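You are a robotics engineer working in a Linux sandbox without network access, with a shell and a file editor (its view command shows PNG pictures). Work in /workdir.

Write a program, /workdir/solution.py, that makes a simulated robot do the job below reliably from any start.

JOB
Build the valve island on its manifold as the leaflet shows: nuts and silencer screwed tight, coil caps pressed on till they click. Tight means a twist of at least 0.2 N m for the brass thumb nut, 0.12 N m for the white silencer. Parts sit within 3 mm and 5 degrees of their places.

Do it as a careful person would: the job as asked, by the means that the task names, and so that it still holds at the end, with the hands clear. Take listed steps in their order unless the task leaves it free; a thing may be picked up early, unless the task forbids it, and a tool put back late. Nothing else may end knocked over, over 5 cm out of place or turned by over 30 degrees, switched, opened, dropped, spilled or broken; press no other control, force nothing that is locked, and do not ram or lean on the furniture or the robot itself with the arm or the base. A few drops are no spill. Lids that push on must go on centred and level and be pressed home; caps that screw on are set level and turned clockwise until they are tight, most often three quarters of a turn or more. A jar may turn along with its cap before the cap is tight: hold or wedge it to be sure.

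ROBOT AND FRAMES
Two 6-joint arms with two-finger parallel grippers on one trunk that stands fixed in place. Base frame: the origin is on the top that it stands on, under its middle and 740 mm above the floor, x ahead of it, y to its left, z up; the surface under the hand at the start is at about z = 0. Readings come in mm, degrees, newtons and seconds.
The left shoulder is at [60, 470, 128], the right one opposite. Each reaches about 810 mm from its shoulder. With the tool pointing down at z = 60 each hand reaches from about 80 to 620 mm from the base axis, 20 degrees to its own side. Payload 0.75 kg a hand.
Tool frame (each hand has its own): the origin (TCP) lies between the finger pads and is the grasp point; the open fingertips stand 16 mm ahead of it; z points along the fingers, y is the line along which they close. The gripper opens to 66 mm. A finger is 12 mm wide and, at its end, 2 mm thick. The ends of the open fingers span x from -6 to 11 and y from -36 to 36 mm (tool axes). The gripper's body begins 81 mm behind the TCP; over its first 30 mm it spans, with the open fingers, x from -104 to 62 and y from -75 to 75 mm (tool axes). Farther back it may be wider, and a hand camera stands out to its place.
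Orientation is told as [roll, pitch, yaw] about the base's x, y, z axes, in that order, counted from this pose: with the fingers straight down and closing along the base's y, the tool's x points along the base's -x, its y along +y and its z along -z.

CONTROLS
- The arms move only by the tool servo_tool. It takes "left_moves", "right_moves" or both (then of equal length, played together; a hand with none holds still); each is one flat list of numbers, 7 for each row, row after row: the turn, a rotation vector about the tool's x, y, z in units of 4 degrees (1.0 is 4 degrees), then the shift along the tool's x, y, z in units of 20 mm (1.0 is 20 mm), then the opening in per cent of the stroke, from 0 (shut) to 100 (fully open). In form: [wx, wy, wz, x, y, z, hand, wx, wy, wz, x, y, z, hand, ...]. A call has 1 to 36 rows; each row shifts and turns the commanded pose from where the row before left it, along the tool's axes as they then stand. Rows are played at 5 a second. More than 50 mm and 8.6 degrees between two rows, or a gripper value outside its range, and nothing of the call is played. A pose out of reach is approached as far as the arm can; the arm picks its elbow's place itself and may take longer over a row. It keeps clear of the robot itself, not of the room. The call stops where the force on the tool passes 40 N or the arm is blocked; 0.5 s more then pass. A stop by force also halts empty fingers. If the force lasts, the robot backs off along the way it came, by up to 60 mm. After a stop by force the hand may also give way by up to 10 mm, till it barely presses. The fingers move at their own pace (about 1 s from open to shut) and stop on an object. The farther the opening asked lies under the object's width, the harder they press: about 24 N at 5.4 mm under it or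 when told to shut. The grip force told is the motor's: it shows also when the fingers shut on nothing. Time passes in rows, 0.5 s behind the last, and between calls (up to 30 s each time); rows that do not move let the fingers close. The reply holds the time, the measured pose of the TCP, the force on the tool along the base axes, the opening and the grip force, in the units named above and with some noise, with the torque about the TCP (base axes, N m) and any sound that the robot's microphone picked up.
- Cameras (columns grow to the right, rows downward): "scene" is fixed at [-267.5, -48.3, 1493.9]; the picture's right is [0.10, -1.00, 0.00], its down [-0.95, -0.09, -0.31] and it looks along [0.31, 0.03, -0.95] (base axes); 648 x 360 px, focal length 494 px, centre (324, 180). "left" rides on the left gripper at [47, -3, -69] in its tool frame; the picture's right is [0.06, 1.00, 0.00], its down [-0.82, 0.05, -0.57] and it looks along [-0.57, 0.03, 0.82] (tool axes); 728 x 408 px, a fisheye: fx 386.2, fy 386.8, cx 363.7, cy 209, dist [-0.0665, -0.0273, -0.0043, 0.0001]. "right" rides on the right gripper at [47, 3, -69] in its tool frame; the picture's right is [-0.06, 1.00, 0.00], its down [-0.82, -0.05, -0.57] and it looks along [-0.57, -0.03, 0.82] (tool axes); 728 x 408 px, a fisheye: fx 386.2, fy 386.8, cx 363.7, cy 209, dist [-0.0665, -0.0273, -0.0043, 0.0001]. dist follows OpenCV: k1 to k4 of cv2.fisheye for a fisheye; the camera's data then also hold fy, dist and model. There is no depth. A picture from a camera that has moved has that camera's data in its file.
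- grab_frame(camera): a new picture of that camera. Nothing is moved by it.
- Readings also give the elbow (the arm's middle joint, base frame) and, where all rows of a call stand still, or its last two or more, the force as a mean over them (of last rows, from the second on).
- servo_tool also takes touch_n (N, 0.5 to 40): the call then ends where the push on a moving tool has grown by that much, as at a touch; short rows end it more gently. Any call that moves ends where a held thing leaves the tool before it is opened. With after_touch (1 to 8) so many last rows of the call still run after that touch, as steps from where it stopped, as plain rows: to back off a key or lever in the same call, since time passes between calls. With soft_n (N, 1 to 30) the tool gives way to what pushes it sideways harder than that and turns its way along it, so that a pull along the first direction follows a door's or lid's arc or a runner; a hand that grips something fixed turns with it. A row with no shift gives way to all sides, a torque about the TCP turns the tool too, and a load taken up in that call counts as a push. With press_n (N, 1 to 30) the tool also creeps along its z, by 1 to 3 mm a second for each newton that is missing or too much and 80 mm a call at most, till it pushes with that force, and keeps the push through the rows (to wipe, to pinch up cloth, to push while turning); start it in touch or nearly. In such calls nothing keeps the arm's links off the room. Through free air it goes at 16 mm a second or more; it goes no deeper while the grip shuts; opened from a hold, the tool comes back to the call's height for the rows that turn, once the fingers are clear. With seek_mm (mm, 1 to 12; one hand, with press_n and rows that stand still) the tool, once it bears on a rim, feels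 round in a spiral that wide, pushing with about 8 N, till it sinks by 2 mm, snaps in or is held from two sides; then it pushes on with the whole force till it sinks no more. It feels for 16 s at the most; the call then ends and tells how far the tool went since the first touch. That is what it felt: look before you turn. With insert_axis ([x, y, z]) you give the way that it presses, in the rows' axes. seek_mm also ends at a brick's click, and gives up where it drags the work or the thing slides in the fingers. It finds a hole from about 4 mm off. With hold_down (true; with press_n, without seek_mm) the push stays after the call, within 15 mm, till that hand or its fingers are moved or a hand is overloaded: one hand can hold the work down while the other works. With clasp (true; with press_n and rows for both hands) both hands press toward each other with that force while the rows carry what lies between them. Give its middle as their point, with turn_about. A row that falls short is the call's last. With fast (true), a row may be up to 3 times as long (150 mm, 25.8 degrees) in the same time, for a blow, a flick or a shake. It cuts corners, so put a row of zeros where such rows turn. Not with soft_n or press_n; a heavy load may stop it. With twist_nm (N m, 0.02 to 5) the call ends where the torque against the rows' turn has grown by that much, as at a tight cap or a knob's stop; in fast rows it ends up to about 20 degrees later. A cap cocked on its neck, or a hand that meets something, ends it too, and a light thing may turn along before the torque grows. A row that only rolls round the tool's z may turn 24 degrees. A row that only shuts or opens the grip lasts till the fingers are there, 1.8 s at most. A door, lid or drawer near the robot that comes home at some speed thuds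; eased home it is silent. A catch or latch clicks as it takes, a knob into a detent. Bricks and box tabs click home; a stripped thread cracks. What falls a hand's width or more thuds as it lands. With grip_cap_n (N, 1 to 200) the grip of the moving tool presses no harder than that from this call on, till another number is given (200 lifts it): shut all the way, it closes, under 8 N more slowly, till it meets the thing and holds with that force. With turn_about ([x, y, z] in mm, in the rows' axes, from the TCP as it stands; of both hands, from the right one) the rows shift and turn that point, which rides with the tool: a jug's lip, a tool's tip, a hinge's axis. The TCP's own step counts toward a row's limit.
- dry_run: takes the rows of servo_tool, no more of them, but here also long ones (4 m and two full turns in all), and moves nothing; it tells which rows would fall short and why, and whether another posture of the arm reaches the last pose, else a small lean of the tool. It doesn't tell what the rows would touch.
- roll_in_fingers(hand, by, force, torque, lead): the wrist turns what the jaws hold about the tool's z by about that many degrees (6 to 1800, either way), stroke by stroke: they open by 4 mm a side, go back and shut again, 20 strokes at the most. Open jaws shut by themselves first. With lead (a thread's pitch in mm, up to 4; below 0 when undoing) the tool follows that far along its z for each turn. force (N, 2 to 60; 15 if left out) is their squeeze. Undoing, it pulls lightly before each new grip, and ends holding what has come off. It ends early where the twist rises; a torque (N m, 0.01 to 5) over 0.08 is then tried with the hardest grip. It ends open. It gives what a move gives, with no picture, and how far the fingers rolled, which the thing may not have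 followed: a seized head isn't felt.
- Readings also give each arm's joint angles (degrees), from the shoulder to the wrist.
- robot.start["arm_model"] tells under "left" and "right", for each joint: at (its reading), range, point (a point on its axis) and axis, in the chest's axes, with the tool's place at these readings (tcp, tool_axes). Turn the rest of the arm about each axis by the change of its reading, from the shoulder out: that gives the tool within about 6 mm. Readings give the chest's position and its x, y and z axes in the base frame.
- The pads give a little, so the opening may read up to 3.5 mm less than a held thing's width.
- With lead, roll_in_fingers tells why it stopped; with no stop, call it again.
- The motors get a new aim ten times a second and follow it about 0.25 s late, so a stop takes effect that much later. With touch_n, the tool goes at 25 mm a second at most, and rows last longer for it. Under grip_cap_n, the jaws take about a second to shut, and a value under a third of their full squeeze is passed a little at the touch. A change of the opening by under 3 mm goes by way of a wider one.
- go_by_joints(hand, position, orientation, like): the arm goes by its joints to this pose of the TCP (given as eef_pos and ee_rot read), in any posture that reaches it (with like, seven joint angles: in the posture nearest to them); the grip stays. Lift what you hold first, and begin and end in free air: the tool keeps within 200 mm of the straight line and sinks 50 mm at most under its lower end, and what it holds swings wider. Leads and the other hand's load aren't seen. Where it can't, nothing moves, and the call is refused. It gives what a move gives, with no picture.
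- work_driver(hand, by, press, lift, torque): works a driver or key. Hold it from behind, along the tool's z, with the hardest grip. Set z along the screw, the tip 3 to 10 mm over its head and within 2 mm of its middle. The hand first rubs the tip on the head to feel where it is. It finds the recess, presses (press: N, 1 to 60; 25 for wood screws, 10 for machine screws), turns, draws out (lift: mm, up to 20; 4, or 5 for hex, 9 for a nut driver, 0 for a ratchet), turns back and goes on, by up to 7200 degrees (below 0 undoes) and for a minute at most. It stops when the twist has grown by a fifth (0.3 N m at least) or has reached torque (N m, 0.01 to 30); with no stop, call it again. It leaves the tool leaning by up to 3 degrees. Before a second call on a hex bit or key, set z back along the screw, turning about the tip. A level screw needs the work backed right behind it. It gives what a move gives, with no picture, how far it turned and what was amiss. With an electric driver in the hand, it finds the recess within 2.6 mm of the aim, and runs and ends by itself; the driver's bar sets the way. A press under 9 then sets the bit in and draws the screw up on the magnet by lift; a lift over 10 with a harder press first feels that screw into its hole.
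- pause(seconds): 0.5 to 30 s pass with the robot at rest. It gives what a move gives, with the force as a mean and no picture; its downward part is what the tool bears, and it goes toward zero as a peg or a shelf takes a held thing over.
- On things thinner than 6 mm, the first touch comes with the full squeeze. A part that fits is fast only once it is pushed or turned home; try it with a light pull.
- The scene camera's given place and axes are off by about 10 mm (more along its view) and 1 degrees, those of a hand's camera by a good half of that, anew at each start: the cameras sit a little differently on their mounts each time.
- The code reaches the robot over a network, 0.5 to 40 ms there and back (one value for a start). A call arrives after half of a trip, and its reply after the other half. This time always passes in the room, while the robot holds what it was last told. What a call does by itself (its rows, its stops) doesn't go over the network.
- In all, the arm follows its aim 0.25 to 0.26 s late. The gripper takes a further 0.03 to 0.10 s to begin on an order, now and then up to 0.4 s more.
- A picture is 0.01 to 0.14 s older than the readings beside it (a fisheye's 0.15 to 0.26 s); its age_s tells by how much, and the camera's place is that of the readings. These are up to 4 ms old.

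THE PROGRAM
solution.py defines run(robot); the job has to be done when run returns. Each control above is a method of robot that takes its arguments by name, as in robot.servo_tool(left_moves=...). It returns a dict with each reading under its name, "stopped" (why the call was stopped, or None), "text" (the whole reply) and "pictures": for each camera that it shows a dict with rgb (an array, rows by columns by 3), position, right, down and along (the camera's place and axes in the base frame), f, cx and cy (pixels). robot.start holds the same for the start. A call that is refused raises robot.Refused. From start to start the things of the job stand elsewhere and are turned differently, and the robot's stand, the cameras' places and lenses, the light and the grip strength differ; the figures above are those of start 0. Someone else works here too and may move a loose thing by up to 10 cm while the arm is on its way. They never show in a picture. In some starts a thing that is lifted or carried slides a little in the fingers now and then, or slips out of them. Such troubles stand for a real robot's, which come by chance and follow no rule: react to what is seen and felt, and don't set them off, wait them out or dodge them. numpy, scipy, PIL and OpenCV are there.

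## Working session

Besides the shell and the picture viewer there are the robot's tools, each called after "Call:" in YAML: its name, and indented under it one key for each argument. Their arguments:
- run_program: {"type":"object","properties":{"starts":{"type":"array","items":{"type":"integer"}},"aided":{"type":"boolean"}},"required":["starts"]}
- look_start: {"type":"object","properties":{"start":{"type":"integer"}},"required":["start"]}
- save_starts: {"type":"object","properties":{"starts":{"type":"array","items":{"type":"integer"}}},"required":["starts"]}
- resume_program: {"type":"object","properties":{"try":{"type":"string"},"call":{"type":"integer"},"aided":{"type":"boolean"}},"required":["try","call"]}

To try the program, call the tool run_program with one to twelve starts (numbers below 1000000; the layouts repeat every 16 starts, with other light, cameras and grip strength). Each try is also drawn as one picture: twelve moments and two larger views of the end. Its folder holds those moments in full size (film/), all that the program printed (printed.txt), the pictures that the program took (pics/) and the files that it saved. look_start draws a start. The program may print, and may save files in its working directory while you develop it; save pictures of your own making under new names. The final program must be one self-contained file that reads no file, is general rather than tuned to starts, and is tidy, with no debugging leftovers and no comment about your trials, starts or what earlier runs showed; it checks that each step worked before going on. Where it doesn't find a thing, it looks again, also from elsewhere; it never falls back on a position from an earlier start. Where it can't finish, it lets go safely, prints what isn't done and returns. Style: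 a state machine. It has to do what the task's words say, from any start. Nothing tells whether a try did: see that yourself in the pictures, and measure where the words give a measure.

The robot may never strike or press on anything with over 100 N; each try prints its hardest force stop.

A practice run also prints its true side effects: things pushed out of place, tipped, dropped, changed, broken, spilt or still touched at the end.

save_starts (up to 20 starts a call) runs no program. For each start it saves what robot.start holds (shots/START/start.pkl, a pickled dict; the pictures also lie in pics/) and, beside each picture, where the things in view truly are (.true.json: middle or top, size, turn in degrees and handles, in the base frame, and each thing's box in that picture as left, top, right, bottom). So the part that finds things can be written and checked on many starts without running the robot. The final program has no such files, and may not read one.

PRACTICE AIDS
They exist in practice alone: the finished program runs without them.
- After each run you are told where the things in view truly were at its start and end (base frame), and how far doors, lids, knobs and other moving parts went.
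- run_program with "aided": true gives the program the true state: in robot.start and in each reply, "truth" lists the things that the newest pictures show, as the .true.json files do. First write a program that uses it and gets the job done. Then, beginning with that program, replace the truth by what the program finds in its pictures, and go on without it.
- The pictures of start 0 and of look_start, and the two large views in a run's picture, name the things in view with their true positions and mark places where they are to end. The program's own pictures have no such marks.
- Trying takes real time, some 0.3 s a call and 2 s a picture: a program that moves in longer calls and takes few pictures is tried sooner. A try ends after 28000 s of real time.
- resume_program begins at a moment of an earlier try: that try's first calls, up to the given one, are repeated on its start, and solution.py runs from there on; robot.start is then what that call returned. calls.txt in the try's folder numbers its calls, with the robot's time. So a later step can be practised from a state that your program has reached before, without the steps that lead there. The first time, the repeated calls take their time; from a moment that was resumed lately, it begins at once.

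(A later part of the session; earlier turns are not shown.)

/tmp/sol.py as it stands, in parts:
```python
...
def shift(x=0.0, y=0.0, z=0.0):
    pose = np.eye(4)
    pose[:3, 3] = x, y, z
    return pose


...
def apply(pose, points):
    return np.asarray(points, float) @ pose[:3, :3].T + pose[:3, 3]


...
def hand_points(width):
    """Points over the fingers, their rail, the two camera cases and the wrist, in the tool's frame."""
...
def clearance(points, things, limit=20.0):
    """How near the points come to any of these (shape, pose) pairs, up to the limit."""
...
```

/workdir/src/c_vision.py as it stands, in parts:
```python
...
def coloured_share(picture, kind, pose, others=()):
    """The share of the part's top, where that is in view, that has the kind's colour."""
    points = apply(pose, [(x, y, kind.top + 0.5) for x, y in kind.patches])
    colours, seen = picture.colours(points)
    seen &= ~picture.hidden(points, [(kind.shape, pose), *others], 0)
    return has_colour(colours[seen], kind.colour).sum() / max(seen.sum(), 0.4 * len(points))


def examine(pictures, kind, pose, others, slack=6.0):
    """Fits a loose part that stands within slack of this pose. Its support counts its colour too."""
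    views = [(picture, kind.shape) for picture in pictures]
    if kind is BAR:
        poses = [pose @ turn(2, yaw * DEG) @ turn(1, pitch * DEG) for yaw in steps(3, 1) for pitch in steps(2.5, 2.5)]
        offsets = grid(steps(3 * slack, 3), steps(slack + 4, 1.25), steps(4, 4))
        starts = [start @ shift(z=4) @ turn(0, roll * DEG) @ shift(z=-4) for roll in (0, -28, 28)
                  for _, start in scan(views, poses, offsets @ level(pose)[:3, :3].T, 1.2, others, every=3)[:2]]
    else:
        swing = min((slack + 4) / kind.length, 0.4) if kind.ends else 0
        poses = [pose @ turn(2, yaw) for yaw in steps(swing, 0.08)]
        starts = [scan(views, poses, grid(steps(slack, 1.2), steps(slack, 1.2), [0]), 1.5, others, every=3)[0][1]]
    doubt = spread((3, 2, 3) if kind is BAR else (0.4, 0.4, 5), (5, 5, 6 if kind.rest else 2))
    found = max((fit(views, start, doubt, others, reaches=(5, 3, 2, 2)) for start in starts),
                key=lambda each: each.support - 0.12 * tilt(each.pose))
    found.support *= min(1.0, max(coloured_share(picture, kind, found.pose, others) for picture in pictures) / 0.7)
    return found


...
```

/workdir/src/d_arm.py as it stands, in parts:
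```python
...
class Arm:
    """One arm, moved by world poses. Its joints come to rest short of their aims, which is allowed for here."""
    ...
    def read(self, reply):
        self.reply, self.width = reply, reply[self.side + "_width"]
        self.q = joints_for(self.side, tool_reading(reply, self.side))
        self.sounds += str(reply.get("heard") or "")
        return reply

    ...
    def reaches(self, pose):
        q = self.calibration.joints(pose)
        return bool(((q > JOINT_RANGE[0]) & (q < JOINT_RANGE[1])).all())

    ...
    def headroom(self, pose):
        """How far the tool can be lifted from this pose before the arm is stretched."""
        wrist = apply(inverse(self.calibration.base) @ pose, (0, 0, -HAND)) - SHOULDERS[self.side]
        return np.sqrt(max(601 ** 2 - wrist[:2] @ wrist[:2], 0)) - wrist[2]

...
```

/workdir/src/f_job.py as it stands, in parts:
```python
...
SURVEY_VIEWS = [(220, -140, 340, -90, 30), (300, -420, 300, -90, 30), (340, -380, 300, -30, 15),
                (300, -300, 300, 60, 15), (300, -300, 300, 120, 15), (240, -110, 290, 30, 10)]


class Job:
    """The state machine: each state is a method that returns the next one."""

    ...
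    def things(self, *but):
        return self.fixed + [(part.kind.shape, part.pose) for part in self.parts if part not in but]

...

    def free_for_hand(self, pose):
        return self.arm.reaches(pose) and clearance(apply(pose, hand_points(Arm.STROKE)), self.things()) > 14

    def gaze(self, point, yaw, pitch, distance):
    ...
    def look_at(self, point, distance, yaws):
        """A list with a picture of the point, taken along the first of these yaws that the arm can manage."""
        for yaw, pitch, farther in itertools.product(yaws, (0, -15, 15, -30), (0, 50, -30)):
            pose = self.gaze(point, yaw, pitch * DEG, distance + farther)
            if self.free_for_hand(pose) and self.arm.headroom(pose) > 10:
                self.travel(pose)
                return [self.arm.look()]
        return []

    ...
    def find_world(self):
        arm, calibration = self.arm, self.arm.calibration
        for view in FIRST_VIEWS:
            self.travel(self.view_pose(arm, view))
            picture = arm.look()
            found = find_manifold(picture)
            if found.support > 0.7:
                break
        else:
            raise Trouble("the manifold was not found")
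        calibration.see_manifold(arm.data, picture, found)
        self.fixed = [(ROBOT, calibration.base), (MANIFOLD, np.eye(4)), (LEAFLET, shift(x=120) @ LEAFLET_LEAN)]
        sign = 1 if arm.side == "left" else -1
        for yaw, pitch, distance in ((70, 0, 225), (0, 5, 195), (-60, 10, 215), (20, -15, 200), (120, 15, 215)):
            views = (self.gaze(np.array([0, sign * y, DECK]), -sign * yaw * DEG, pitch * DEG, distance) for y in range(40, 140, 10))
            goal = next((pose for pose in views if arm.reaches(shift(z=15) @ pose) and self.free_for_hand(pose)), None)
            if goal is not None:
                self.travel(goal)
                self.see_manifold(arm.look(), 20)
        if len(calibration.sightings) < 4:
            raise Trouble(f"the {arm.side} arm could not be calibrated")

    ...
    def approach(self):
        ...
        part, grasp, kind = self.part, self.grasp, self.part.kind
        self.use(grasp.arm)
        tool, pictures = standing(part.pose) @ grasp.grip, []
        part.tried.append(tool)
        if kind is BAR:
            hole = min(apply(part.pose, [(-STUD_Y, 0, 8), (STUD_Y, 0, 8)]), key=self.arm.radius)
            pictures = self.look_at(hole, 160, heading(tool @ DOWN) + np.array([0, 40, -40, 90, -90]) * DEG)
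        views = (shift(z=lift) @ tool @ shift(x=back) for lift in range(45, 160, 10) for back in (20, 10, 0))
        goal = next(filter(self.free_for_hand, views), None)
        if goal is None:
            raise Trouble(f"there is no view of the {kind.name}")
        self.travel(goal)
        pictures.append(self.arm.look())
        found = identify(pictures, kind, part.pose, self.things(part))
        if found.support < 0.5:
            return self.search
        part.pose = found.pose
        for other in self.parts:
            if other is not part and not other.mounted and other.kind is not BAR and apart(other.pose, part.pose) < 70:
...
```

```bash
cd /workdir && python3 - <<'E'
import re
p='src/f_job.py'; s=open(p).read()
s=s.replace('''    def free_for_hand(self, pose):
        return self.arm.reaches(pose) and clearance(apply(pose, hand_points(Arm.STROKE)), self.things()) > 14
''','''    def hand_room(self, pose):
        """The room round the open hand at this pose, up to what is ample; below zero if the pose is out of reach."""
        return clearance(apply(pose, hand_points(Arm.STROKE)), self.things(), AMPLE) if self.arm.reaches(pose) else -1
''')
s=s.replace("if self.free_for_hand(pose) and self.arm.headroom(pose) > 10:","if self.hand_room(pose) == AMPLE and self.arm.headroom(pose) > 10:")
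s=s.replace("if arm.reaches(shift(z=15) @ pose) and self.free_for_hand(pose)), None)","if arm.reaches(shift(z=15) @ pose) and self.hand_room(pose) == AMPLE), None)")
s=s.replace('''        goal = next(filter(self.free_for_hand, views), None)
        if goal is None:
''','''        goal = max(views, key=self.hand_room)
        if self.hand_room(goal) < 3:
''')
s=s.replace('''(240, -110, 290, 30, 10)]


class Job''','''(240, -110, 290, 30, 10)]
AMPLE = 14.0


class Job''')
open(p,'w').write(s)
p='src/c_vision.py'; s=open(p).read()
s=s.replace("    found.support *= min(1.0, max(coloured_share(picture, kind, found.pose, others) for picture in pictures) / 0.7)\n",
"    share = max((coloured_share(picture, kind, found.pose, others) for picture in pictures), default=0)\n    found.support *= min(1.0, share / 0.7)\n")
open(p,'w').write(s)
E
timeout 280 python3 t7.py 014_start6 2>&1 | tail -8; python3 build.py; cat tr.sh; df -h /workdir | tail -1; du -sh runs
```

```text
The valve island is built.
014_start6 MMMMMMMMMMMMrMrMMrMMMMM left 0 sim 679 calls 370 cpu 30
1736 lines
#!/bin/bash
# tr.sh RUN [from to] : compact trace
f=$(ls -d /workdir/runs/$1*| head -1)/trace.txt
awk -v a=${2:-0} -v b=${3:-99999} '/^  #/{n=substr($1,2)+0} /^==/{n=substr($3,2)+0} n>=a&&n<=b' $f | grep -v grab_ | sed -E 's/ +/ /g; s/\[ /[/g; s/ \]/]/g; s/t_moves=//; s/ t[0-9.]+ / /; s/ \[[0-9.]+\]$//; s/servo //; s/real [0-9]+ cpu [0-9]+ //' | cut -c1-${W:-200}
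/dev/vda        252G  3.2G   78G   4% /
969M	runs
```

Call:
run_program:
  starts: [1,2,5,6]
  aided: true

```text
start 1: the program ran to its end; ended at 1464 s after 794 calls; force stops 3, the hardest at 50 N; side effects: none; picture: runs/017_start1/film.png
truly, at the start (base frame, mm): green seal plate middle [430.0, 339.0, 16.0], turned -90.0 degrees; blue valve middle [264.0, 356.0, 32.0], turned 154.0 degrees; black coil middle [277.0, -204.0, 15.0], turned 93.0 degrees; green seal plate middle [430.0, 283.0, 16.0], turned -90.0 degrees; silver valve middle [266.0, 248.0, 32.0], turned -13.0 degrees; black coil middle [302.0, -155.0, 15.0], turned 81.0 degrees; green seal plate middle [430.0, 227.0, 16.0], turned -90.0 degrees; silver valve middle [451.0, -25.0, 32.0], turned -92.0 degrees; black coil middle [204.0, -296.0, 15.0], turned 175.0 degrees; green seal plate middle [429.0, 169.0, 16.0], turned -96.0 degrees; blue valve middle [551.0, 291.0, 32.0], turned 122.0 degrees; black coil middle [260.0, -390.0, 15.0], turned -68.0 degrees; clamp bar middle [213.0, -17.0, 4.0], turned -91.0 degrees; yellow coil cap middle [121.0, 7.0, 7.0], turned 137.0 degrees; yellow coil cap middle [164.0, -101.0, 7.0], turned -174.0 degrees; yellow coil cap middle [387.0, -354.0, 7.0], turned 4.0 degrees
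truly, at the end (base frame, mm): blue valve middle [370.0, -127.0, 67.0], turned -90.0 degrees; black coil middle [277.0, -204.0, 15.0], turned 93.0 degrees; silver valve middle [371.0, -79.0, 67.0], turned -90.0 degrees; black coil middle [302.0, -155.0, 15.0], turned 81.0 degrees; silver valve middle [370.0, -31.0, 67.0], turned -90.0 degrees; black coil middle [204.0, -296.0, 15.0], turned 175.0 degrees; green seal plate middle [371.0, 16.0, 34.0], turned -90.0 degrees; blue valve middle [370.0, 17.0, 67.0], turned -90.0 degrees; black coil middle [260.0, -390.0, 15.0], turned -68.0 degrees; clamp bar middle [349.0, -56.0, 63.0], turned -90.0 degrees; yellow coil cap middle [121.0, 7.0, 7.0], turned 137.0 degrees; yellow coil cap middle [164.0, -101.0, 7.0], turned -174.0 degrees; yellow coil cap middle [387.0, -354.0, 7.0], turned 4.0 degrees; yellow coil cap middle [462.0, -248.0, 7.0], turned -168.0 degrees; brass thumb nut middle [348.0, -175.0, 74.0], turned 116.0 degrees; brass thumb nut middle [348.0, 65.0, 74.0], turned -95.0 degrees
Trouble: the fingers missed the brass nut
Trouble: the fingers missed the brass nut
Trouble: stopped in row 7 (left hand): the held thing left the tool; the commanded pose is now the measured one
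Trouble: stopped in row 8 (left hand): the force on the tool passed its limit at 50 N (the readings are from after the stop); the commanded pose is now the measured one
Trouble: stopped in row 7 (left hand): the force on the tool passed its limit at 44 N (the readings are from after the stop); the commanded pose is now the measured one
Trouble: stopped in row 8 (right hand): the force on the tool passed its limit at 45 N (the readings are from after the stop); the commanded pose is now the measured one
Trouble: stopped in row 9 (right hand): the held thing left the tool; the commanded pose is now the measured one
Trouble: stopped in row 8 (right hand): the held thing left the tool; the commanded pose is now the measured one
Trouble: stopped in row 8 (right hand): the held thing left the tool; the commanded pose is now the measured one
Trouble: stopped in row 8 (right hand): the held thing left the tool; the commanded pose is now the measured one
The brass nut does not sit on its seat.
Trouble: stopped in row 6 (right hand): the held thing left the tool; the commanded pose is now the measured one
Not done: brass nut, silencer, coil, coil, coil, coil, coil cap, coil cap, coil cap, coil cap
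real 1348 cpu 134 calls 794

start 2: the program ran to its end; ended at 848 s after 462 calls; force stops 0; side effects: none; picture: runs/017_start2/film.png
truly, at the start (base frame, mm): green seal plate middle [428.0, 386.0, 16.0], turned -89.0 degrees; blue valve middle [453.0, 495.0, 32.0], turned -131.0 degrees; black coil middle [303.0, -382.0, 15.0], turned -57.0 degrees; green seal plate middle [431.0, 329.0, 16.0], turned -90.0 degrees; silver valve middle [191.0, 391.0, 32.0], turned -59.0 degrees; black coil middle [413.0, -287.0, 15.0], turned 29.0 degrees; green seal plate middle [430.0, 272.0, 16.0], turned -86.0 degrees; silver valve middle [163.0, 182.0, 32.0], turned 83.0 degrees; black coil middle [110.0, -77.0, 15.0], turned -3.0 degrees; green seal plate middle [430.0, 221.0, 16.0], turned -90.0 degrees; blue valve middle [244.0, 291.0, 32.0], turned -47.0 degrees; black coil middle [557.0, -397.0, 15.0], turned 2.0 degrees; clamp bar middle [232.0, 14.0, 12.0], turned -88.0 degrees; yellow coil cap middle [231.0, -301.0, 7.0], turned -57.0 degrees; yellow coil cap middle [283.0, -141.0, 7.0], turned -69.0 degrees; yellow coil cap middle [388.0, -346.0, 7.0], turned 55.0 degrees
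truly, at the end (base frame, mm): green seal plate middle [371.0, -77.0, 34.0], turned -90.0 degrees; blue valve middle [453.0, 495.0, 32.0], turned -131.0 degrees; black coil middle [303.0, -382.0, 15.0], turned -57.0 degrees; green seal plate middle [371.0, -29.0, 34.0], turned 90.0 degrees; silver valve middle [191.0, 391.0, 32.0], turned -59.0 degrees; black coil middle [413.0, -287.0, 15.0], turned 29.0 degrees; green seal plate middle [370.0, 19.0, 34.0], turned -90.0 degrees; silver valve middle [370.0, 19.0, 67.0], turned -90.0 degrees; black coil middle [110.0, -77.0, 15.0], turned -3.0 degrees; blue valve middle [370.0, 67.0, 67.0], turned -90.0 degrees; black coil middle [557.0, -397.0, 15.0], turned 2.0 degrees; clamp bar middle [232.0, 14.0, 12.0], turned -88.0 degrees; yellow coil cap middle [231.0, -301.0, 7.0], turned -57.0 degrees; yellow coil cap middle [283.0, -141.0, 7.0], turned -69.0 degrees; yellow coil cap middle [388.0, -346.0, 7.0], turned 55.0 degrees; yellow coil cap middle [487.0, -110.0, 7.0], turned 179.0 degrees
Trouble: no silver valve can be taken
Trouble: no silver valve can be taken
Trouble: no silver valve can be taken
Trouble: no silver valve can be taken
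Trouble: no silver valve can be taken
Trouble: no silver valve can be taken
Trouble: no silver valve can be taken
Trouble: the fingers cannot get down beside the silver valve
Trouble: the fingers cannot get down beside the silver valve
Trouble: the fingers cannot get down beside the silver valve
Trouble: the fingers cannot get down beside the silver valve
Not done: silver valve, blue valve, clamp bar, brass nut, brass nut, silencer, coil, coil, coil, coil, coil cap, coil cap, coil cap, coil cap
real 788 cpu 129 calls 462

start 5: the program ran to its end; ended at 1215 s after 655 calls; force stops 1, the hardest at 48 N; side effects: none; picture: runs/017_start5/film.png
truly, at the start (base frame, mm): green seal plate middle [430.0, 439.0, 16.0], turned -90.0 degrees; blue valve middle [221.0, 238.0, 32.0], turned 115.0 degrees; black coil middle [170.0, 144.0, 15.0], turned 161.0 degrees; green seal plate middle [430.0, 383.0, 16.0], turned -90.0 degrees; silver valve middle [309.0, 473.0, 32.0], turned 152.0 degrees; black coil middle [313.0, -147.0, 15.0], turned 79.0 degrees; green seal plate middle [430.0, 327.0, 16.0], turned -90.0 degrees; silver valve middle [156.0, 18.0, 32.0], turned 117.0 degrees; black coil middle [437.0, -94.0, 15.0], turned -108.0 degrees; green seal plate middle [430.0, 271.0, 16.0], turned -90.0 degrees; blue valve middle [191.0, 319.0, 32.0], turned -70.0 degrees; black coil middle [413.0, -161.0, 15.0], turned -114.0 degrees; clamp bar middle [254.0, 42.0, 12.0], turned -95.0 degrees; yellow coil cap middle [483.0, 140.0, 7.0], turned 132.0 degrees; yellow coil cap middle [620.0, -147.0, 7.0], turned 130.0 degrees; yellow coil cap middle [299.0, -411.0, 7.0], turned -158.0 degrees
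truly, at the end (base frame, mm): green seal plate middle [369.0, -27.0, 34.0], turned 90.0 degrees; blue valve middle [369.0, 117.0, 67.0], turned -89.0 degrees; black coil middle [170.0, 144.0, 15.0], turned 161.0 degrees; silver valve middle [370.0, 21.0, 67.0], turned -90.0 degrees; black coil middle [313.0, -147.0, 15.0], turned 79.0 degrees; green seal plate middle [370.0, 69.0, 34.0], turned -90.0 degrees; silver valve middle [370.0, 69.0, 67.0], turned -90.0 degrees; black coil middle [437.0, -94.0, 15.0], turned -108.0 degrees; blue valve middle [370.0, -27.0, 67.0], turned -90.0 degrees; black coil middle [413.0, -161.0, 15.0], turned -114.0 degrees; clamp bar middle [349.0, 45.0, 63.0], turned -90.0 degrees; yellow coil cap middle [483.0, 140.0, 7.0], turned 132.0 degrees; yellow coil cap middle [620.0, -147.0, 7.0], turned 130.0 degrees; yellow coil cap middle [299.0, -411.0, 7.0], turned -158.0 degrees; yellow coil cap middle [466.0, -382.0, 7.0], turned 133.0 degrees; brass thumb nut middle [348.0, 165.0, 74.0], turned 106.0 degrees
Trouble: the fingers missed the brass nut
Trouble: stopped in row 13 (right hand): the held thing left the tool; the commanded pose is now the measured one
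Trouble: stopped in row 9 (right hand): the force on the tool passed its limit at 48 N (the readings are from after the stop); the commanded pose is now the measured one
Trouble: stopped in row 7 (right hand): the held thing left the tool; the commanded pose is now the measured one
The brass nut does not sit on its seat.
Not done: brass nut, silencer, coil, coil, coil, coil, coil cap, coil cap, coil cap, coil cap
real 1162 cpu 120 calls 655

start 6: the program ran to its end; ended at 1566 s after 801 calls; force stops 0; side effects: none; picture: runs/017_start6/film.png
truly, at the start (base frame, mm): green seal plate middle [430.0, 432.0, 16.0], turned -90.0 degrees; blue valve middle [239.0, 354.0, 32.0], turned 56.0 degrees; black coil middle [367.0, -173.0, 15.0], turned -109.0 degrees; green seal plate middle [430.0, 383.0, 16.0], turned -90.0 degrees; silver valve middle [267.0, 442.0, 32.0], turned -9.0 degrees; black coil middle [438.0, -212.0, 15.0], turned -14.0 degrees; green seal plate middle [430.0, 327.0, 16.0], turned -90.0 degrees; silver valve middle [466.0, 172.0, 32.0], turned -18.0 degrees; black coil middle [313.0, -281.0, 15.0], turned 6.0 degrees; green seal plate middle [430.0, 271.0, 16.0], turned -90.0 degrees; blue valve middle [329.0, 293.0, 32.0], turned 105.0 degrees; black coil middle [128.0, -366.0, 15.0], turned 90.0 degrees; clamp bar middle [236.0, 63.0, 12.0], turned -90.0 degrees; yellow coil cap middle [391.0, -357.0, 7.0], turned -106.0 degrees; yellow coil cap middle [240.0, -320.0, 7.0], turned -110.0 degrees; yellow coil cap middle [450.0, 67.0, 7.0], turned -26.0 degrees
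truly, at the end (base frame, mm): green seal plate middle [370.0, -28.0, 34.0], turned -90.0 degrees; blue valve middle [369.0, -27.0, 67.0], turned -90.0 degrees; black coil middle [381.0, 117.0, 74.0], turned -90.0 degrees; silver valve middle [370.0, 21.0, 67.0], turned -90.0 degrees; black coil middle [381.0, 70.0, 74.0], turned -90.0 degrees; green seal plate middle [371.0, 68.0, 34.0], turned -90.0 degrees; silver valve middle [370.0, 69.0, 67.0], turned -90.0 degrees; black coil middle [381.0, 22.0, 74.0], turned -90.0 degrees; green seal plate middle [369.0, 117.0, 34.0], turned -90.0 degrees; blue valve middle [370.0, 117.0, 67.0], turned -90.0 degrees; black coil middle [128.0, -366.0, 15.0], turned 90.0 degrees; clamp bar middle [348.0, 45.0, 63.0], turned -90.0 degrees; yellow coil cap middle [391.0, -357.0, 7.0], turned -106.0 degrees; yellow coil cap middle [240.0, -320.0, 7.0], turned -110.0 degrees; yellow coil cap middle [450.0, 67.0, 7.0], turned -26.0 degrees; yellow coil cap middle [241.0, -107.0, 7.0], turned -174.0 degrees
Trouble: the coil does not go on
Trouble: the fingers cannot get down beside the coil
Not done: coil, coil cap, coil cap, coil cap, coil cap
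real 1470 cpu 151 calls 801
```

```bash
cd /workdir; grep -n "^==\|^!!" runs/017_start1/trace.txt | sed -E 's/ +/ /g' | cut -c1-130 | sed -n 1,200p | awk 'NR>45' | head -110
```

```text
440:== approach @276 real 458 cpu 62 silver valve[ 0. -24.] part [-240.27 15.75 0. 0.19]
450:== pick @281 real 466 cpu 63 silver valve[ 0. -24.] part [-236.14 18.18 -0.72 0.07]
457:== mount @286 real 473 cpu 63 silver valve[ 0. -24.] part [-236.14 18.18 -0.72 0.07]
471:== check @294 real 487 cpu 64 silver valve[ 0. -24.] part [ 0.02 -23.26 35.62 -0.1 ]
476:== choose @295 real 489 cpu 64 blue valve[ 0. -72.] part 
477:== approach @295 real 489 cpu 65 blue valve[ 0. -72.] part [-107.14 412.33 -3.39 -116.31]
485:== pick @300 real 498 cpu 66 blue valve[ 0. -72.] part [-106.32 411.47 -1.95 -116.39]
493:== put_down @306 real 505 cpu 66 blue valve[ 0. -72.] part [-106.32 411.47 -1.95 -116.39]
503:== choose @312 real 517 cpu 66 blue valve[ 0. -72.] part [-246.46 15.69 0. -0.18]
504:== approach @312 real 518 cpu 67 blue valve[ 0. -72.] part [-246.46 15.69 0. -0.18]
513:== pick @317 real 526 cpu 68 blue valve[ 0. -72.] part [-246.47 18.43 0.74 -0.21]
520:== mount @322 real 531 cpu 68 blue valve[ 0. -72.] part [-246.47 18.43 0.74 -0.21]
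535:== check @331 real 547 cpu 69 blue valve[ 0. -72.] part [ -0.5 -71.19 35.56 -0.24]
540:== choose @332 real 549 cpu 69 clamp bar[-22. 0.] part 
541:== approach @332 real 549 cpu 69 clamp bar[-22. 0.] part [-153.54 37.58 2.84 88.75]
556:== pick @340 real 564 cpu 72 clamp bar[-22. 0.] part [-157.15 40.21 2.2 88.68]
565:== mount @347 real 575 cpu 72 clamp bar[-22. 0.] part [-157.15 40.21 2.2 88.68]
582:== check @358 real 593 cpu 73 clamp bar[-22. 0.] part [-20.86 1.14 59.89 90.04]
587:== choose @359 real 595 cpu 74 brass nut[-22. 120.] part 
588:== approach @359 real 597 cpu 76 brass nut[-22. 120.] part [ 68.36 -43.66 -1.12 -0. ]
595:== pick @364 real 608 cpu 77 brass nut[-22. 120.] part [ 66.52 -41.95 -2.6 -0. ]
602:== put_down @369 real 614 cpu 77 brass nut[-22. 120.] part [ 66.52 -41.95 -2.6 -0. ]
612:== choose @375 real 626 cpu 78 brass nut[-22. 120.] part [-201.95 57.4 0. -0.06]
613:== approach @375 real 628 cpu 79 brass nut[-22. 120.] part [-201.95 57.4 0. -0.06]
621:== pick @380 real 642 cpu 81 brass nut[-22. 120.] part [-201.69 54.15 -0.55 -0.06]
630:== mount @387 real 649 cpu 81 brass nut[-22. 120.] part [-201.69 54.15 -0.55 -0.06]
646:== screw @397 real 665 cpu 82 brass nut[-22. 120.] part [-21.84 120.31 71.54 0.06]
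666:!! screw Trouble('the fingers missed the brass nut')
667:== recover @416 real 697 cpu 82 brass nut[-22. 120.] part [-21.84 120.31 71.54 0.06]
670:== check @418 real 699 cpu 82 brass nut[-22. 120.] part [-21.84 120.31 71.54 0.06]
675:== screw @419 real 701 cpu 82 brass nut[-22. 120.] part [-21.84 120.31 71.54 0.06]
699:!! screw Trouble('the fingers missed the brass nut')
700:== recover @442 real 754 cpu 82 brass nut[-22. 120.] part [-21.84 120.31 71.54 0.06]
703:== check @444 real 758 cpu 82 brass nut[-22. 120.] part [-21.84 120.31 71.54 0.06]
708:== screw @445 real 759 cpu 83 brass nut[-22. 120.] part [-21.84 120.31 71.54 0.06]
714:!! screw Trouble('stopped in row 7 (left hand): the held thing left the tool; the commanded pose is now the measured one')
715:== recover @450 real 768 cpu 83 brass nut[-22. 120.] part [-21.84 120.31 71.54 0.06]
718:== check @452 real 771 cpu 83 brass nut[-22. 120.] part [-21.84 120.31 71.54 0.06]
723:== screw @453 real 773 cpu 83 brass nut[-22. 120.] part [-21.84 120.31 71.54 0.06]
729:!! screw Trouble('stopped in row 8 (left hand): the force on the tool passed its limit at 50 N (the readings are from after th
730:== recover @458 real 782 cpu 83 brass nut[-22. 120.] part [-21.84 120.31 71.54 0.06]
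733:== check @460 real 785 cpu 83 brass nut[-22. 120.] part [-21.84 120.31 71.54 0.06]
738:== screw @461 real 787 cpu 83 brass nut[-22. 120.] part [-21.84 120.31 71.54 0.06]
744:!! screw Trouble('stopped in row 7 (left hand): the force on the tool passed its limit at 44 N (the readings are from after th
745:== recover @466 real 797 cpu 83 brass nut[-22. 120.] part [-21.84 120.31 71.54 0.06]
748:== check @468 real 800 cpu 83 brass nut[-22. 120.] part [-21.84 120.31 71.54 0.06]
753:== screw @469 real 802 cpu 84 brass nut[-22. 120.] part [-21.84 120.31 71.54 0.06]
774:== check @489 real 842 cpu 84 brass nut[-22. 120.] part [-21.84 120.31 71.54 0.06]
779:== choose @490 real 845 cpu 84 brass nut[ -22. -120.] part 
780:== approach @490 real 846 cpu 85 brass nut[ -22. -120.] part [ 63.56 -127.08 -0.99 -0. ]
787:== pick @495 real 858 cpu 87 brass nut[ -22. -120.] part [ 62.62 -124.88 -2.16 -0. ]
794:== mount @500 real 865 cpu 87 brass nut[ -22. -120.] part [ 62.62 -124.88 -2.16 -0. ]
816:== screw @512 real 896 cpu 89 brass nut[ -22. -120.] part [ -21.2 -119.83 69.07 -179.67]
858:!! screw Trouble('stopped in row 8 (right hand): the force on the tool passed its limit at 45 N (the readings are from after t
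859:== recover @553 real 981 cpu 89 brass nut[ -22. -120.] part [ -21.2 -119.83 69.07 -179.67]
862:== check @555 real 983 cpu 89 brass nut[ -22. -120.] part [ -21.2 -119.83 69.07 -179.67]
867:== screw @556 real 984 cpu 90 brass nut[ -22. -120.] part [ -21.2 -119.83 69.07 -179.67]
873:!! screw Trouble('stopped in row 9 (right hand): the held thing left the tool; the commanded pose is now the measured one')
874:== recover @561 real 995 cpu 90 brass nut[ -22. -120.] part [ -21.2 -119.83 69.07 -179.67]
877:== check @563 real 997 cpu 90 brass nut[ -22. -120.] part [ -21.2 -119.83 69.07 -179.67]
882:== screw @564 real 999 cpu 90 brass nut[ -22. -120.] part [ -21.2 -119.83 69.07 -179.67]
888:!! screw Trouble('stopped in row 8 (right hand): the held thing left the tool; the commanded pose is now the measured one')
889:== recover @569 real 1008 cpu 90 brass nut[ -22. -120.] part [ -21.2 -119.83 69.07 -179.67]
892:== check @571 real 1010 cpu 90 brass nut[ -22. -120.] part [ -21.2 -119.83 69.07 -179.67]
897:== screw @572 real 1011 cpu 90 brass nut[ -22. -120.] part [ -21.2 -119.83 69.07 -179.67]
903:!! screw Trouble('stopped in row 8 (right hand): the held thing left the tool; the commanded pose is now the measured one')
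904:== recover @577 real 1021 cpu 90 brass nut[ -22. -120.] part [ -21.2 -119.83 69.07 -179.67]
907:== check @579 real 1023 cpu 90 brass nut[ -22. -120.] part [ -21.2 -119.83 69.07 -179.67]
912:== screw @580 real 1025 cpu 91 brass nut[ -22. -120.] part [ -21.2 -119.83 69.07 -179.67]
918:!! screw Trouble('stopped in row 8 (right hand): the held thing left the tool; the commanded pose is now the measured one')
919:== recover @585 real 1034 cpu 91 brass nut[ -22. -120.] part [ -21.2 -119.83 69.07 -179.67]
922:== check @587 real 1036 cpu 91 brass nut[ -22. -120.] part [ -21.2 -119.83 69.07 -179.67]
927:== search @588 real 1038 cpu 91 brass nut[ -22. -120.] part [ -21.2 -119.83 69.07 -179.67]
938:== choose @597 real 1051 cpu 92 brass nut[ -22. -120.] part [ -21.6 -120.66 65.87 -179.67]
939:== approach @597 real 1052 cpu 93 brass nut[ -22. -120.] part [ -21.6 -120.66 65.87 -179.67]
946:== pick @600 real 1057 cpu 93 brass nut[ -22. -120.] part [ -22.11 -120.08 65.28 -179.67]
954:!! pick Trouble('stopped in row 6 (right hand): the held thing left the tool; the commanded pose is now the measured one')
955:== recover @606 real 1065 cpu 93 brass nut[ -22. -120.] part [ -22.11 -120.08 65.28 -179.67]
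958:== search @608 real 1067 cpu 93 brass nut[ -22. -120.] part [ -23.11 -120.85 0. -179.75]
970:== survey @617 real 1080 cpu 94 brass nut[ -22. -120.] part 
1010:== choose @655 real 1140 cpu 103 brass nut[ -22. -120.] part 
1011:== approach @655 real 1140 cpu 104 brass nut[ -22. -120.] part [ 36.89 416.74 0.12 -0. ]
1016:== search @658 real 1147 cpu 104 brass nut[ -22. -120.] part [ 36.89 416.74 0.12 -0. ]
1028:== choose @667 real 1161 cpu 106 brass nut[ -22. -120.] part [ 29.86 305.52 -1.06 0. ]
1029:== approach @667 real 1161 cpu 106 brass nut[ -22. -120.] part [ 29.86 305.52 -1.06 0. ]
1034:== search @670 real 1167 cpu 107 brass nut[ -22. -120.] part [ 29.86 305.52 -1.06 0. ]
1046:== survey @679 real 1183 cpu 109 brass nut[ -22. -120.] part 
1082:== choose @713 real 1229 cpu 116 brass nut[ -22. -120.] part 
1083:== approach @713 real 1230 cpu 117 brass nut[ -22. -120.] part [ 34.98 211.87 -1.04 -0. ]
1088:== search @716 real 1236 cpu 118 brass nut[ -22. -120.] part [ 34.98 211.87 -1.04 -0. ]
1100:== choose @725 real 1248 cpu 119 brass nut[ -22. -120.] part [ 34.92 410.07 -0.24 -0. ]
1101:== approach @725 real 1249 cpu 119 brass nut[ -22. -120.] part [ 34.92 410.07 -0.24 -0. ]
1106:== search @728 real 1253 cpu 120 brass nut[ -22. -120.] part [ 34.92 410.07 -0.24 -0. ]
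1118:== choose @737 real 1268 cpu 121 brass nut[ -22. -120.] part [ 35.35 405.2 0.23 0. ]
1119:== approach @737 real 1268 cpu 122 brass nut[ -22. -120.] part [ 35.35 405.2 0.23 0. ]
1124:== search @740 real 1273 cpu 122 brass nut[ -22. -120.] part [ 35.35 405.2 0.23 0. ]
1136:== survey @749 real 1285 cpu 123 brass nut[ -22. -120.] part 
1178:== choose @789 real 1338 cpu 132 brass nut[ -22. -120.] part 
1179:== approach @789 real 1339 cpu 133 brass nut[ -22. -120.] part [ 36.3 212.77 -2.16 -0. ]
1184:== finish @792 real 1345 cpu 134 brass nut[ -22. -120.] part [ 36.3 212.77 -2.16 -0. ]
```

```bash
cd /workdir && W=190 ./tr.sh 017_start1 387 489
```

```text
 #387 l 6 [-198.1 52.7 44.] e[1.6 -0.9 -1.2] w24.5 g23.0 F[-0.6, -0.7, -4.5] T-0.03
== mount @387 brass nut[-22. 120.] part [-201.69 54.15 -0.55 -0.06]
 #388 l 14 [-17.6 123.5 115.4] e[1.9 3.6 -3.1] w24.5 g23.1 F[-4.4, 4.9, -0.6] T-0.01
 fit brass nut s0.87 n101 at [-19.24 123.4 94.23 0.17] tilt 0.5 d [0.09 -0.01 0. 0.69 0.17 0.77]
 fit brass nut s0.89 n101 at [-19.25 123.38 94.26 0.17] tilt 0.4 d [0.05 -0. 0. -0.02 0.15 0.09]
 fit brass nut s0.75 n105 at [-16.46 123.33 91.73 0.14] tilt 4.7 d [0.02 0.12 -0. -0.14 0.07 0.22]
 fit group s0.68 n1430 at [0.18 0.61 -0.12 0.02] tilt 0.1 d [0.08 0.02 0.02 0.18 0.61 -0.12]
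 #390 l 8 [-20.1 119.1 106.4] e[-0.1 -1.3 1.1] w24.5 g22.7 F[0.5, -1.1, 1.7] T-0.01
 #391 l 9 [-20.1 119.3 106.] e[-0.1 -1.1 0.7] w24.5 g22.7 F[1.6, -1.4, 3.5] T0.00
 #392 l 9 [-19.9 119.9 105.6] e[0.1 -0.5 0.3] w24.5 g23.0 F[1.5, -1.3, 2.4] T0.01
 landed [-19.97 120.33 105.31] [-0.05 0.13 0.05 -0.09 -0.48 -0.25] sag [-0.3 1.28 0.41 0.35 0.04 -0.29]
 #393 l 3 [-19.3 120. 99.2] e[0.6 -0.4 0.9] w24.5 g23.4 F[1.4, -1.1, 2.6] T0.01
 #394 l 4 [-19.8 120.2 92.4] e[0.1 -0.1 2.] w24.5 g22.7 F[-1.3, 2.5, 8.1] T-0.03
 #395 l 3 [-19.9 120.2 92.3] e[0. -0.1 6.5] w24.5 g23.4 F[-0.3, 0.4, 13.9] T-0.04
 #396 l 1 [-19.8 120.3 92.3] e[0.1 0.1 -0.] w24.6 g22.9 F[-2.6, 4.4, -8.9] T-0.06
 #397 l 3 [-19.6 120. 93.4] e[0.3 -0.2 1.1] w33.6 g0.0 F[0.5, -0.4, 0.5] T0.03
== screw @397 brass nut[-22. 120.] part [-21.84 120.31 71.54 0.06]
 #398 l 3 [-22. 118.9 90.2] e[0.1 -1. 1.2] w33.6 g0.0 F[0.9, -0.5, 3.4] T0.00
 #399 l 7 [-22.1 119.3 87.2] e[-0. -0.6 -1.8] w33.6 g0.1 F[0.2, -0.2, 2.2] T-0.04
 #400 l 3 p_cap_n=200.0 [-22.2 119.3 87.1] e[-0.1 -0.6 -1.9] w24.5 g23.6 F[0.7, -0.1, 1.8] T0.02
 #401 l 13 [-21.1 120.8 86.4] e[1. 0.9 -2.6] w24.5 g22.8 F[0.1, 1.6, 1.6] T0.04
 #402 l 3 [-21.6 120.5 86.3] e[0.5 0.6 -2.7] w34.5 g0.1 F[-2.0, 2.4, 0.4] T-0.02
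 #403 l 13 [-23.6 119.2 86.2] e[-1.5 -0.8 -2.8] w34.5 g0.0 F[-4.1, 5.0, -1.4] T-0.02
 #404 l 3 p_cap_n=200.0 [-22.1 120. 86.1] e[-0. 0.1 -2.9] w24.1 g22.9 F[-2.1, 4.2, 0.2] T-0.00
 #405 l 13 [-21.6 120.5 85.6] e[0.5 0.6 -3.4] w24.0 g22.8 F[-2.1, 3.3, -0.2] T0.04
 #406 l 3 [-21.9 120. 85.5] e[0.2 0.1 -3.5] w34.1 g0.0 F[-3.2, 4.3, -0.5] T-0.02
 #407 l 13 [-22.3 119.2 85.7] e[-0.2 -0.7 -3.3] w34.1 g0.0 F[-0.1, 4.1, -0.3] T0.01
 #408 l 3 p_cap_n=200.0 [-21.9 119.4 85.7] e[0.2 -0.5 -3.3] w24.8 g22.9 F[-3.7, 5.2, -1.3] T0.01
 #409 l 13 [-21.3 120.8 84.9] e[0.8 0.9 -4.1] w24.8 g22.7 F[-0.4, 3.1, 0.1] T0.03
 #410 l 3 [-23.2 119.7 85.1] e[-1. -0.2 -3.9] w34.0 g0.0 F[-2.7, 5.3, -0.6] T0.01
 #411 l 13 [-23.8 119.9 84.5] e[-1.6 -0.1 -4.5] w34.0 g0.1 F[-1.9, 2.8, -1.3] T-0.01
 #412 l 3 p_cap_n=200.0 [-22.1 120.5 84.3] e[0.1 0.6 -4.7] w24.9 g22.7 F[0.1, 1.7, -0.2] T0.02
 #413 l 13 [-22.1 120.4 83.9] e[-0. 0.5 -5.1] w24.9 g23.3 F[-1.9, 3.0, -0.4] T0.03
 #414 l 3 [-22.5 119.6 83.9] e[-0.4 -0.3 -5.1] w33.9 g0.1 F[1.1, -1.5, 1.0] T0.02
 #415 l 13 [-48.3 100.5 83.4] e[-26.2 -19.4 -5.6] w33.7 g0.1 F[-4.3, -7.6, -4.5] T-0.44
 #416 l 3 p_cap_n=200.0 [-40.7 105.2 84.2] e[-18.6 -14.7 -4.8] w0.1 g18.3 F[-3.7, -4.4, -0.4] T-0.04
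!! screw Trouble('the fingers missed the brass nut')
== recover @416 brass nut[-22. 120.] part [-21.84 120.31 71.54 0.06]
 #417 l 3 [-44. 104.2 84.] e[-21.9 -15.8 -5.] w6.4 g0.0 F[-4.0, -6.9, 2.2] T0.05
 #418 l 8 [-22.9 119.1 129.6] e[-0.8 -0.9 0.6] w8.2 g0.0 F[0.4, -0.3, -4.1] T0.01
== check @418 brass nut[-22. 120.] part [-21.84 120.31 71.54 0.06]
 fit group s0.83 n58 at [0.23 -0.21 -0.09 0.] tilt 0.0 d [-0.01 0.02 0. 0.23 -0.21 -0.09]
 fit brass nut s0.70 n121 at [-21.81 120.43 67.63 -0.] tilt 0.3 d [-0.23 0.07 -0. -0.07 0.63 0.74]
 fit brass nut s0.53 n119 at [-21.84 118.51 72.37 -0.] tilt 0.1 d [-0.05 -0.04 -0. -0.1 0.21 -0.52]
== screw @419 brass nut[-22. 120.] part [-21.84 120.31 71.54 0.06]
 #420 l 15 [-22.2 118.2 89.] e[-0.1 -1.7 0.] w34.0 g0.1 F[1.6, -1.8, 2.9] T0.01
 #421 l 3 [-22.3 118.3 88.7] e[-0.2 -1.6 -0.3] w34.0 g0.1 F[0.5, -1.6, 2.6] T0.01
 #422 l 3 p_cap_n=200.0 [-21.9 118.5 87.2] e[0.2 -1.4 -1.8] w24.6 g22.9 F[3.4, -3.6, 7.8] T0.00
 #423 l 13 [-20.4 121.3 86.8] e[1.7 1.4 -2.2] w24.5 g22.9 F[0.8, 0.7, 4.7] T0.08
 #424 l 3 [-22.6 119.4 86.2] e[-0.5 -0.5 -2.8] w33.5 g0.1 F[0.5, -0.5, 1.7] T-0.04
 #425 l 13 [-23.2 119. 86.] e[-1.1 -0.9 -3.] w33.5 g0.0 F[-1.2, 2.0, -0.2] T0.02
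 #426 l 3 p_cap_n=200.0 [-22. 119.3 86.1] e[0.1 -0.6 -2.9] w24.0 g22.9 F[0.5, -1.0, 2.7] T0.01
 #427 l 13 [-21.2 121. 85.5] e[0.9 1.1 -3.5] w24.0 g23.2 F[-1.3, 4.0, 1.2] T0.02
 #428 l 3 [-23.6 118.8 85.3] e[-1.5 -1.1 -3.7] w34.1 g0.0 F[-0.4, 1.1, 0.1] T0.02
 #429 l 13 [-24. 119.9 85.4] e[-1.9 -0.1 -3.6] w34.1 g0.0 F[-3.8, 6.4, -0.7] T0.01
 #430 l 3 p_cap_n=200.0 [-22.1 120.4 85.2] e[-0. 0.5 -3.8] w24.9 g22.7 F[0.3, 1.1, 1.3] T-0.04
 #431 l 13 [-22. 120.4 84.5] e[0.1 0.5 -4.5] w24.9 g23.0 F[-2.9, 4.9, 0.6] T0.00
 #432 l 3 [-22.8 119.8 84.6] e[-0.7 -0.1 -4.4] w33.7 g0.0 F[-3.2, 3.2, -1.2] T0.00
 #433 l 13 [-23.8 119.5 84.7] e[-1.7 -0.5 -4.3] w33.7 g0.1 F[-1.6, 1.5, -0.1] T-0.04
 #434 l 3 p_cap_n=200.0 [-22.2 120.5 84.6] e[-0.1 0.6 -4.4] w24.9 g23.1 F[-1.8, 4.1, 0.8] T-0.05
 #435 l 13 [-22.1 120.4 83.9] e[-0. 0.5 -5.1] w24.9 g23.5 F[1.3, -0.7, 0.9] T0.03
 #436 l 3 [-22.8 119.9 83.9] e[-0.7 -0. -5.1] w34.1 g0.1 F[-1.5, 1.4, 0.4] T-0.00
 #437 l 13 [-23.7 120.3 83.7] e[-1.5 0.3 -5.3] w34.1 g0.1 F[0.3, -3.5, 0.7] T-0.01
 #438 l 3 p_cap_n=200.0 [-22.2 120.8 83.6] e[-0.1 0.9 -5.4] w25.0 g22.6 F[1.9, -1.9, -0.5] T0.02
 #439 l 13 [-11.3 125.2 83.5] e[10.8 5.2 -5.5] w19.5 g23.2 F[4.0, 0.9, 0.5] T0.05
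 #440 l 3 [-22.6 118.7 83.5] e[-0.5 -1.2 -5.5] w34.5 g0.0 F[0.3, 0.0, -0.2] T0.02
 #441 l 13 [-48.2 101.4 83.4] e[-26.1 -18.5 -5.6] w33.5 g0.0 F[-2.9, -10.1, -0.7] T-0.23
 #442 l 3 p_cap_n=200.0 [-35. 104.1 86.1] e[-12.9 -15.9 -2.9] w0.0 g18.6 F[1.3, -10.2, 1.2] T-0.09
!! screw Trouble('the fingers missed the brass nut')
== recover @442 brass nut[-22. 120.] part [-21.84 120.31 71.54 0.06]
 #443 l 3 [-40.1 104.4 86.1] e[-18. -15.5 -2.9] w7.4 g0.0 F[-1.4, -7.5, 1.5] T-0.07
 #444 l 8 [-23.6 119.3 128.4] e[-1.5 -0.7 -0.6] w8.0 g0.0 F[0.7, -0.3, -2.9] T-0.00
== check @444 brass nut[-22. 120.] part [-21.84 120.31 71.54 0.06]
 fit group s0.79 n57 at [0.16 -0.04 -0.09 -0.] tilt 0.0 d [-0.02 0.01 -0. 0.16 -0.04 -0.09]
 fit brass nut s0.68 n120 at [-21.67 119.74 66.73 -0.] tilt 0.2 d [-0.01 0.18 0. 0.16 -0.24 -0.15]
 fit brass nut s0.67 n120 at [-21.62 119.64 66.87 -0.] tilt 0.2 d [-0.14 0.07 0. 0.2 0.41 -0.01]
== screw @445 brass nut[-22. 120.] part [-21.84 120.31 71.54 0.06]
 #446 l 15 [-23.3 118.6 88.8] e[-1.2 -1.3 -0.2] w34.3 g0.1 F[1.8, -1.0, 1.6] T0.00
 #447 l 3 [-23.4 118.7 88.5] e[-1.3 -1.2 -0.5] w34.3 g0.1 F[-0.5, -1.1, 2.9] T0.00
 #448 l 3 p_cap_n=200.0 [-22.2 118.7 87.4] e[-0.1 -1.2 -1.6] w24.8 g23.4 F[-1.9, 2.8, 3.8] T-0.04
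 #449 l 13 [-42.8 120.8 85.1] e[-20.6 0.8 -3.9] w0.0 g18.2 F[-0.4, 0.2, 0.7] T0.00 ['stopped in row 7 (left hand): the held thing left the tool; the commanded pose is now the measured one']
 #450 go_by l [-42.6 120.9 85.2] e[0.1 0.1 0.1] w0.0 g17.9 F[0.2, -0.3, -0.5] T-0.03
!! screw Trouble('stopped in row 7 (left hand): the held thing left the tool; the commanded pose is now the measured one')
== recover @450 brass nut[-22. 120.] part [-21.84 120.31 71.54 0.06]
 #451 l 3 [-42.9 120.7 85.3] e[-0.2 -0. 0.2] w8.1 g0.2 F[0.4, -0.6, -0.5] T-0.03
 #452 l 8 [-42.7 121.6 125.8] e[0.1 0.8 0.8] w8.1 g0.0 F[0.0, -0.2, -3.3] T-0.04
== check @452 brass nut[-22. 120.] part [-21.84 120.31 71.54 0.06]
 fit group s0.59 n483 at [-0.1 0.8 0.17 -0.01] tilt 0.0 d [0.03 -0.01 -0.01 -0.1 0.8 0.17]
 fit brass nut s0.86 n50 at [-22.21 120.53 67.03 -0.01] tilt 0.1 d [0.1 0.05 -0. -0.13 -0.25 -0.19]
 fit brass nut s0.67 n49 at [-23.57 121.41 70.18 -0.01] tilt 0.1 d [0.08 -0.06 0. 0.01 -0.12 -0.05]
== screw @453 brass nut[-22. 120.] part [-21.84 120.31 71.54 0.06]
 #454 l 15 [-21.2 120.2 89.6] e[0.8 0.2 0.6] w34.1 g0.1 F[-0.1, -0.2, 3.1] T0.01
 #455 l 7 [-20.6 120.6 87.1] e[1.4 0.6 -1.9] w34.1 g0.1 F[-2.5, 3.4, 0.4] T-0.01
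 #456 l 3 p_cap_n=200.0 [-22.3 120.1 86.9] e[-0.3 0.1 -2.1] w24.7 g23.6 F[0.2, -1.0, 5.3] T-0.03
 #457 l 13 [-38.5 129.8 85.7] e[-16.5 9.8 -3.3] w0.3 g18.5 F[0.9, -1.7, 2.2] T-0.02 ['stops so far: 1, the hardest at 50 N', 'stopped in row 8 (left hand): the force on the tool passed its l
 #458 go_by l [-38.6 129.9 85.8] e[-0.1 0.1 0.] w0.3 g18.0 F[0.5, -1.1, -0.1] T-0.00 ['stops so far: 1, the hardest at 50 N']
!! screw Trouble('stopped in row 8 (left hand): the force on the tool passed its limit at 50 N (the readings are from after the stop); the commanded pose is now the measured one')
== recover @458 brass nut[-22. 120.] part [-21.84 120.31 71.54 0.06]
 #459 l 3 [-38.1 130.3 86.3] e[0.4 0.5 0.5] w7.8 g0.1 F[-2.3, 3.8, -1.3] T0.02 ['stops so far: 1, the hardest at 50 N']
 #460 l 8 [-38. 130.4 125.4] e[0.6 0.6 -0.3] w7.8 g0.0 F[1.1, -1.1, -4.2] T-0.01 ['stops so far: 1, the hardest at 50 N']
== check @460 brass nut[-22. 120.] part [-21.84 120.31 71.54 0.06]
 fit group s0.76 n417 at [0.7 0.65 -0.01 -0.05] tilt 0.0 d [-0.01 0.01 -0.05 0.7 0.65 -0.01]
 fit brass nut s0.95 n41 at [-21.9 120.57 66.72 -0.05] tilt 0.3 d [0.06 -0.33 0. -0.71 -0.1 -0.27]
 fit brass nut s0.97 n31 at [-21.53 120.25 65.81 -0.05] tilt 0.3 d [-0.06 -0.35 0. -0.35 -0.42 0.32]
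== screw @461 brass nut[-22. 120.] part [-21.84 120.31 71.54 0.06]
 #462 l 15 [-22.1 120.2 89.3] e[-0.1 0.2 0.3] w33.9 g0.1 F[-0.3, 0.5, 1.7] T0.06 ['stops so far: 1, the hardest at 50 N']
 #463 l 8 [-21.4 120.8 87.1] e[0.6 0.8 -1.9] w33.9 g0.0 F[-0.6, 1.5, 0.4] T0.01 ['stops so far: 1, the hardest at 50 N']
 #464 l 3 p_cap_n=200.0 [-22.1 120.6 86.8] e[-0.1 0.6 -2.2] w25.0 g23.0 F[0.6, 0.3, 3.5] T-0.05 ['stops so far: 1, the hardest at 50 N']
 #465 l 13 [-38.8 129. 85.3] e[-16.8 9. -3.7] w0.0 g18.1 F[-1.0, 0.6, 4.7] T-0.01 ['stops so far: 2, the hardest at 50 N', 'stopped in row 7 (left hand): the force on the tool passed its lim
 #466 go_by l [-38.9 129. 85.5] e[-0.1 -0. 0.1] w0.0 g17.9 F[-2.7, 2.2, -0.5] T0.04 ['stops so far: 2, the hardest at 50 N']
!! screw Trouble('stopped in row 7 (left hand): the force on the tool passed its limit at 44 N (the readings are from after the stop); the commanded pose is now the measured one')
== recover @466 brass nut[-22. 120.] part [-21.84 120.31 71.54 0.06]
 #467 l 3 [-38.5 129.8 85.9] e[0.3 0.8 0.5] w8.1 g0.1 F[-2.3, 3.3, -2.3] T-0.02 ['stops so far: 2, the hardest at 50 N']
 #468 l 8 [-38.7 130.1 125.5] e[0.2 1.1 0.2] w8.1 g0.1 F[0.2, -0.2, -3.4] T-0.01 ['stops so far: 2, the hardest at 50 N']
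== check @468 brass nut[-22. 120.] part [-21.84 120.31 71.54 0.06]
 fit group s0.59 n298 at [-0.07 0.75 0.04 0.03] tilt 0.0 d [-0.01 0.01 0.03 -0.07 0.75 0.04]
 fit brass nut s0.94 n53 at [-22.32 120.61 66.9 0.03] tilt 0.1 d [0.09 -0.07 0. -0.2 -0.14 -0.11]
 fit brass nut s0.98 n45 at [-22.06 120.53 66.38 0.03] tilt 0.1 d [0.08 -0.1 0. 0.05 -0.22 0.12]
== screw @469 brass nut[-22. 120.] part [-21.84 120.31 71.54 0.06]
 #470 l 15 [-21.4 120.8 89.2] e[0.6 0.8 0.2] w34.2 g0.1 F[0.0, -0.9, 2.7] T0.00 ['stops so far: 2, the hardest at 50 N']
 #471 l 8 [-21.6 121.4 87.3] e[0.4 1.4 -1.7] w34.2 g0.0 F[1.2, -1.5, 1.8] T-0.03 ['stops so far: 2, the hardest at 50 N']
 #472 l 3 p_cap_n=200.0 [-22.1 121.1 87.1] e[-0.1 1.1 -1.9] w25.0 g23.4 F[0.1, -1.8, 4.5] T0.05 ['stops so far: 2, the hardest at 50 N']
 #473 l 13 [-23.3 119.9 85.8] e[-1.3 -0.1 -3.2] w24.7 g23.2 F[1.3, -2.9, 4.5] T0.16 ['stops so far: 2, the hardest at 50 N']
 #474 l 3 [-22.6 120.3 85.7] e[-0.6 0.3 -3.3] w24.6 g23.3 F[1.8, -4.5, 3.5] T0.13 ['stops so far: 2, the hardest at 50 N']
 #475 l 3 [-21.7 120.5 85.4] e[0.3 0.5 -3.6] w24.9 g23.5 F[0.1, -1.6, 4.6] T0.11 ['stops so far: 2, the hardest at 50 N']
 #476 l 3 [-21.3 120.6 85.3] e[0.7 0.6 -3.7] w24.4 g23.1 F[3.0, -6.5, 4.2] T0.14 ['stops so far: 2, the hardest at 50 N']
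 #477 l 3 [-21.1 120.6 85.7] e[0.9 0.6 -3.3] w24.4 g22.7 F[-3.1, 1.6, -0.2] T0.20 ['stops so far: 2, the hardest at 50 N']
 #478 l 3 [-21. 120.7 85.8] e[1. 0.7 -3.2] w24.4 g22.7 F[-2.5, 2.9, -0.5] T0.22 ['stops so far: 2, the hardest at 50 N']
 #479 l 3 [-20.7 120.7 85.8] e[1.3 0.7 -3.2] w24.5 g23.0 F[-0.6, -0.7, 0.3] T0.27 ['stops so far: 2, the hardest at 50 N']
 #480 l 3 [-20.4 120.7 85.5] e[1.6 0.7 -3.5] w24.4 g23.2 F[-0.9, -1.4, 0.2] T0.26 ['stops so far: 2, the hardest at 50 N']
 #481 l 3 [-19.7 120.7 85.6] e[2.3 0.7 -3.4] w24.7 g23.2 F[-1.1, -0.1, -0.4] T0.30 ['stops so far: 2, the hardest at 50 N']
 #482 l 3 [-19. 120.5 85.6] e[3. 0.5 -3.4] w24.7 g23.2 F[3.1, -5.0, -0.2] T0.18 ['stops so far: 2, the hardest at 50 N']
 #483 l 3 [-18.6 120.2 85.6] e[3.4 0.2 -3.4] w24.3 g22.8 F[3.4, -5.0, 0.5] T0.26 ['stops so far: 2, the hardest at 50 N']
 #484 l 3 [-17.9 119.8 85.7] e[4.1 -0.2 -3.3] w23.8 g23.0 F[3.1, -3.9, -1.1] T0.23 ['stops so far: 2, the hardest at 50 N']
 #485 l 3 [-17.5 119.5 85.7] e[4.5 -0.5 -3.3] w24.0 g23.0 F[5.1, -8.0, 0.0] T0.28 ['stops so far: 2, the hardest at 50 N']
 #486 l 3 [-16.9 119. 85.6] e[5.1 -1. -3.4] w24.0 g22.3 F[6.1, -9.7, 0.2] T0.30 ['stops so far: 2, the hardest at 50 N']
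 #487 l 3 [-16.4 118.8 85.6] e[5.6 -1.2 -3.4] w24.1 g22.8 F[4.0, -5.8, 0.0] T0.34 ['stops so far: 2, the hardest at 50 N']
 #488 l 3 [-18.6 122.8 85.6] e[3.4 2.8 -3.4] w33.9 g0.1 F[-0.9, 2.1, 0.2] T0.03 ['stops so far: 2, the hardest at 50 N']
 #489 l 5 [-18.7 122.6 113.1] e[3.3 2.6 1.1] w33.9 g0.1 F[0.3, 0.0, -3.3] T-0.00 ['stops so far: 2, the hardest at 50 N']
== check @489 brass nut[-22. 120.] part [-21.84 120.31 71.54 0.06]
```

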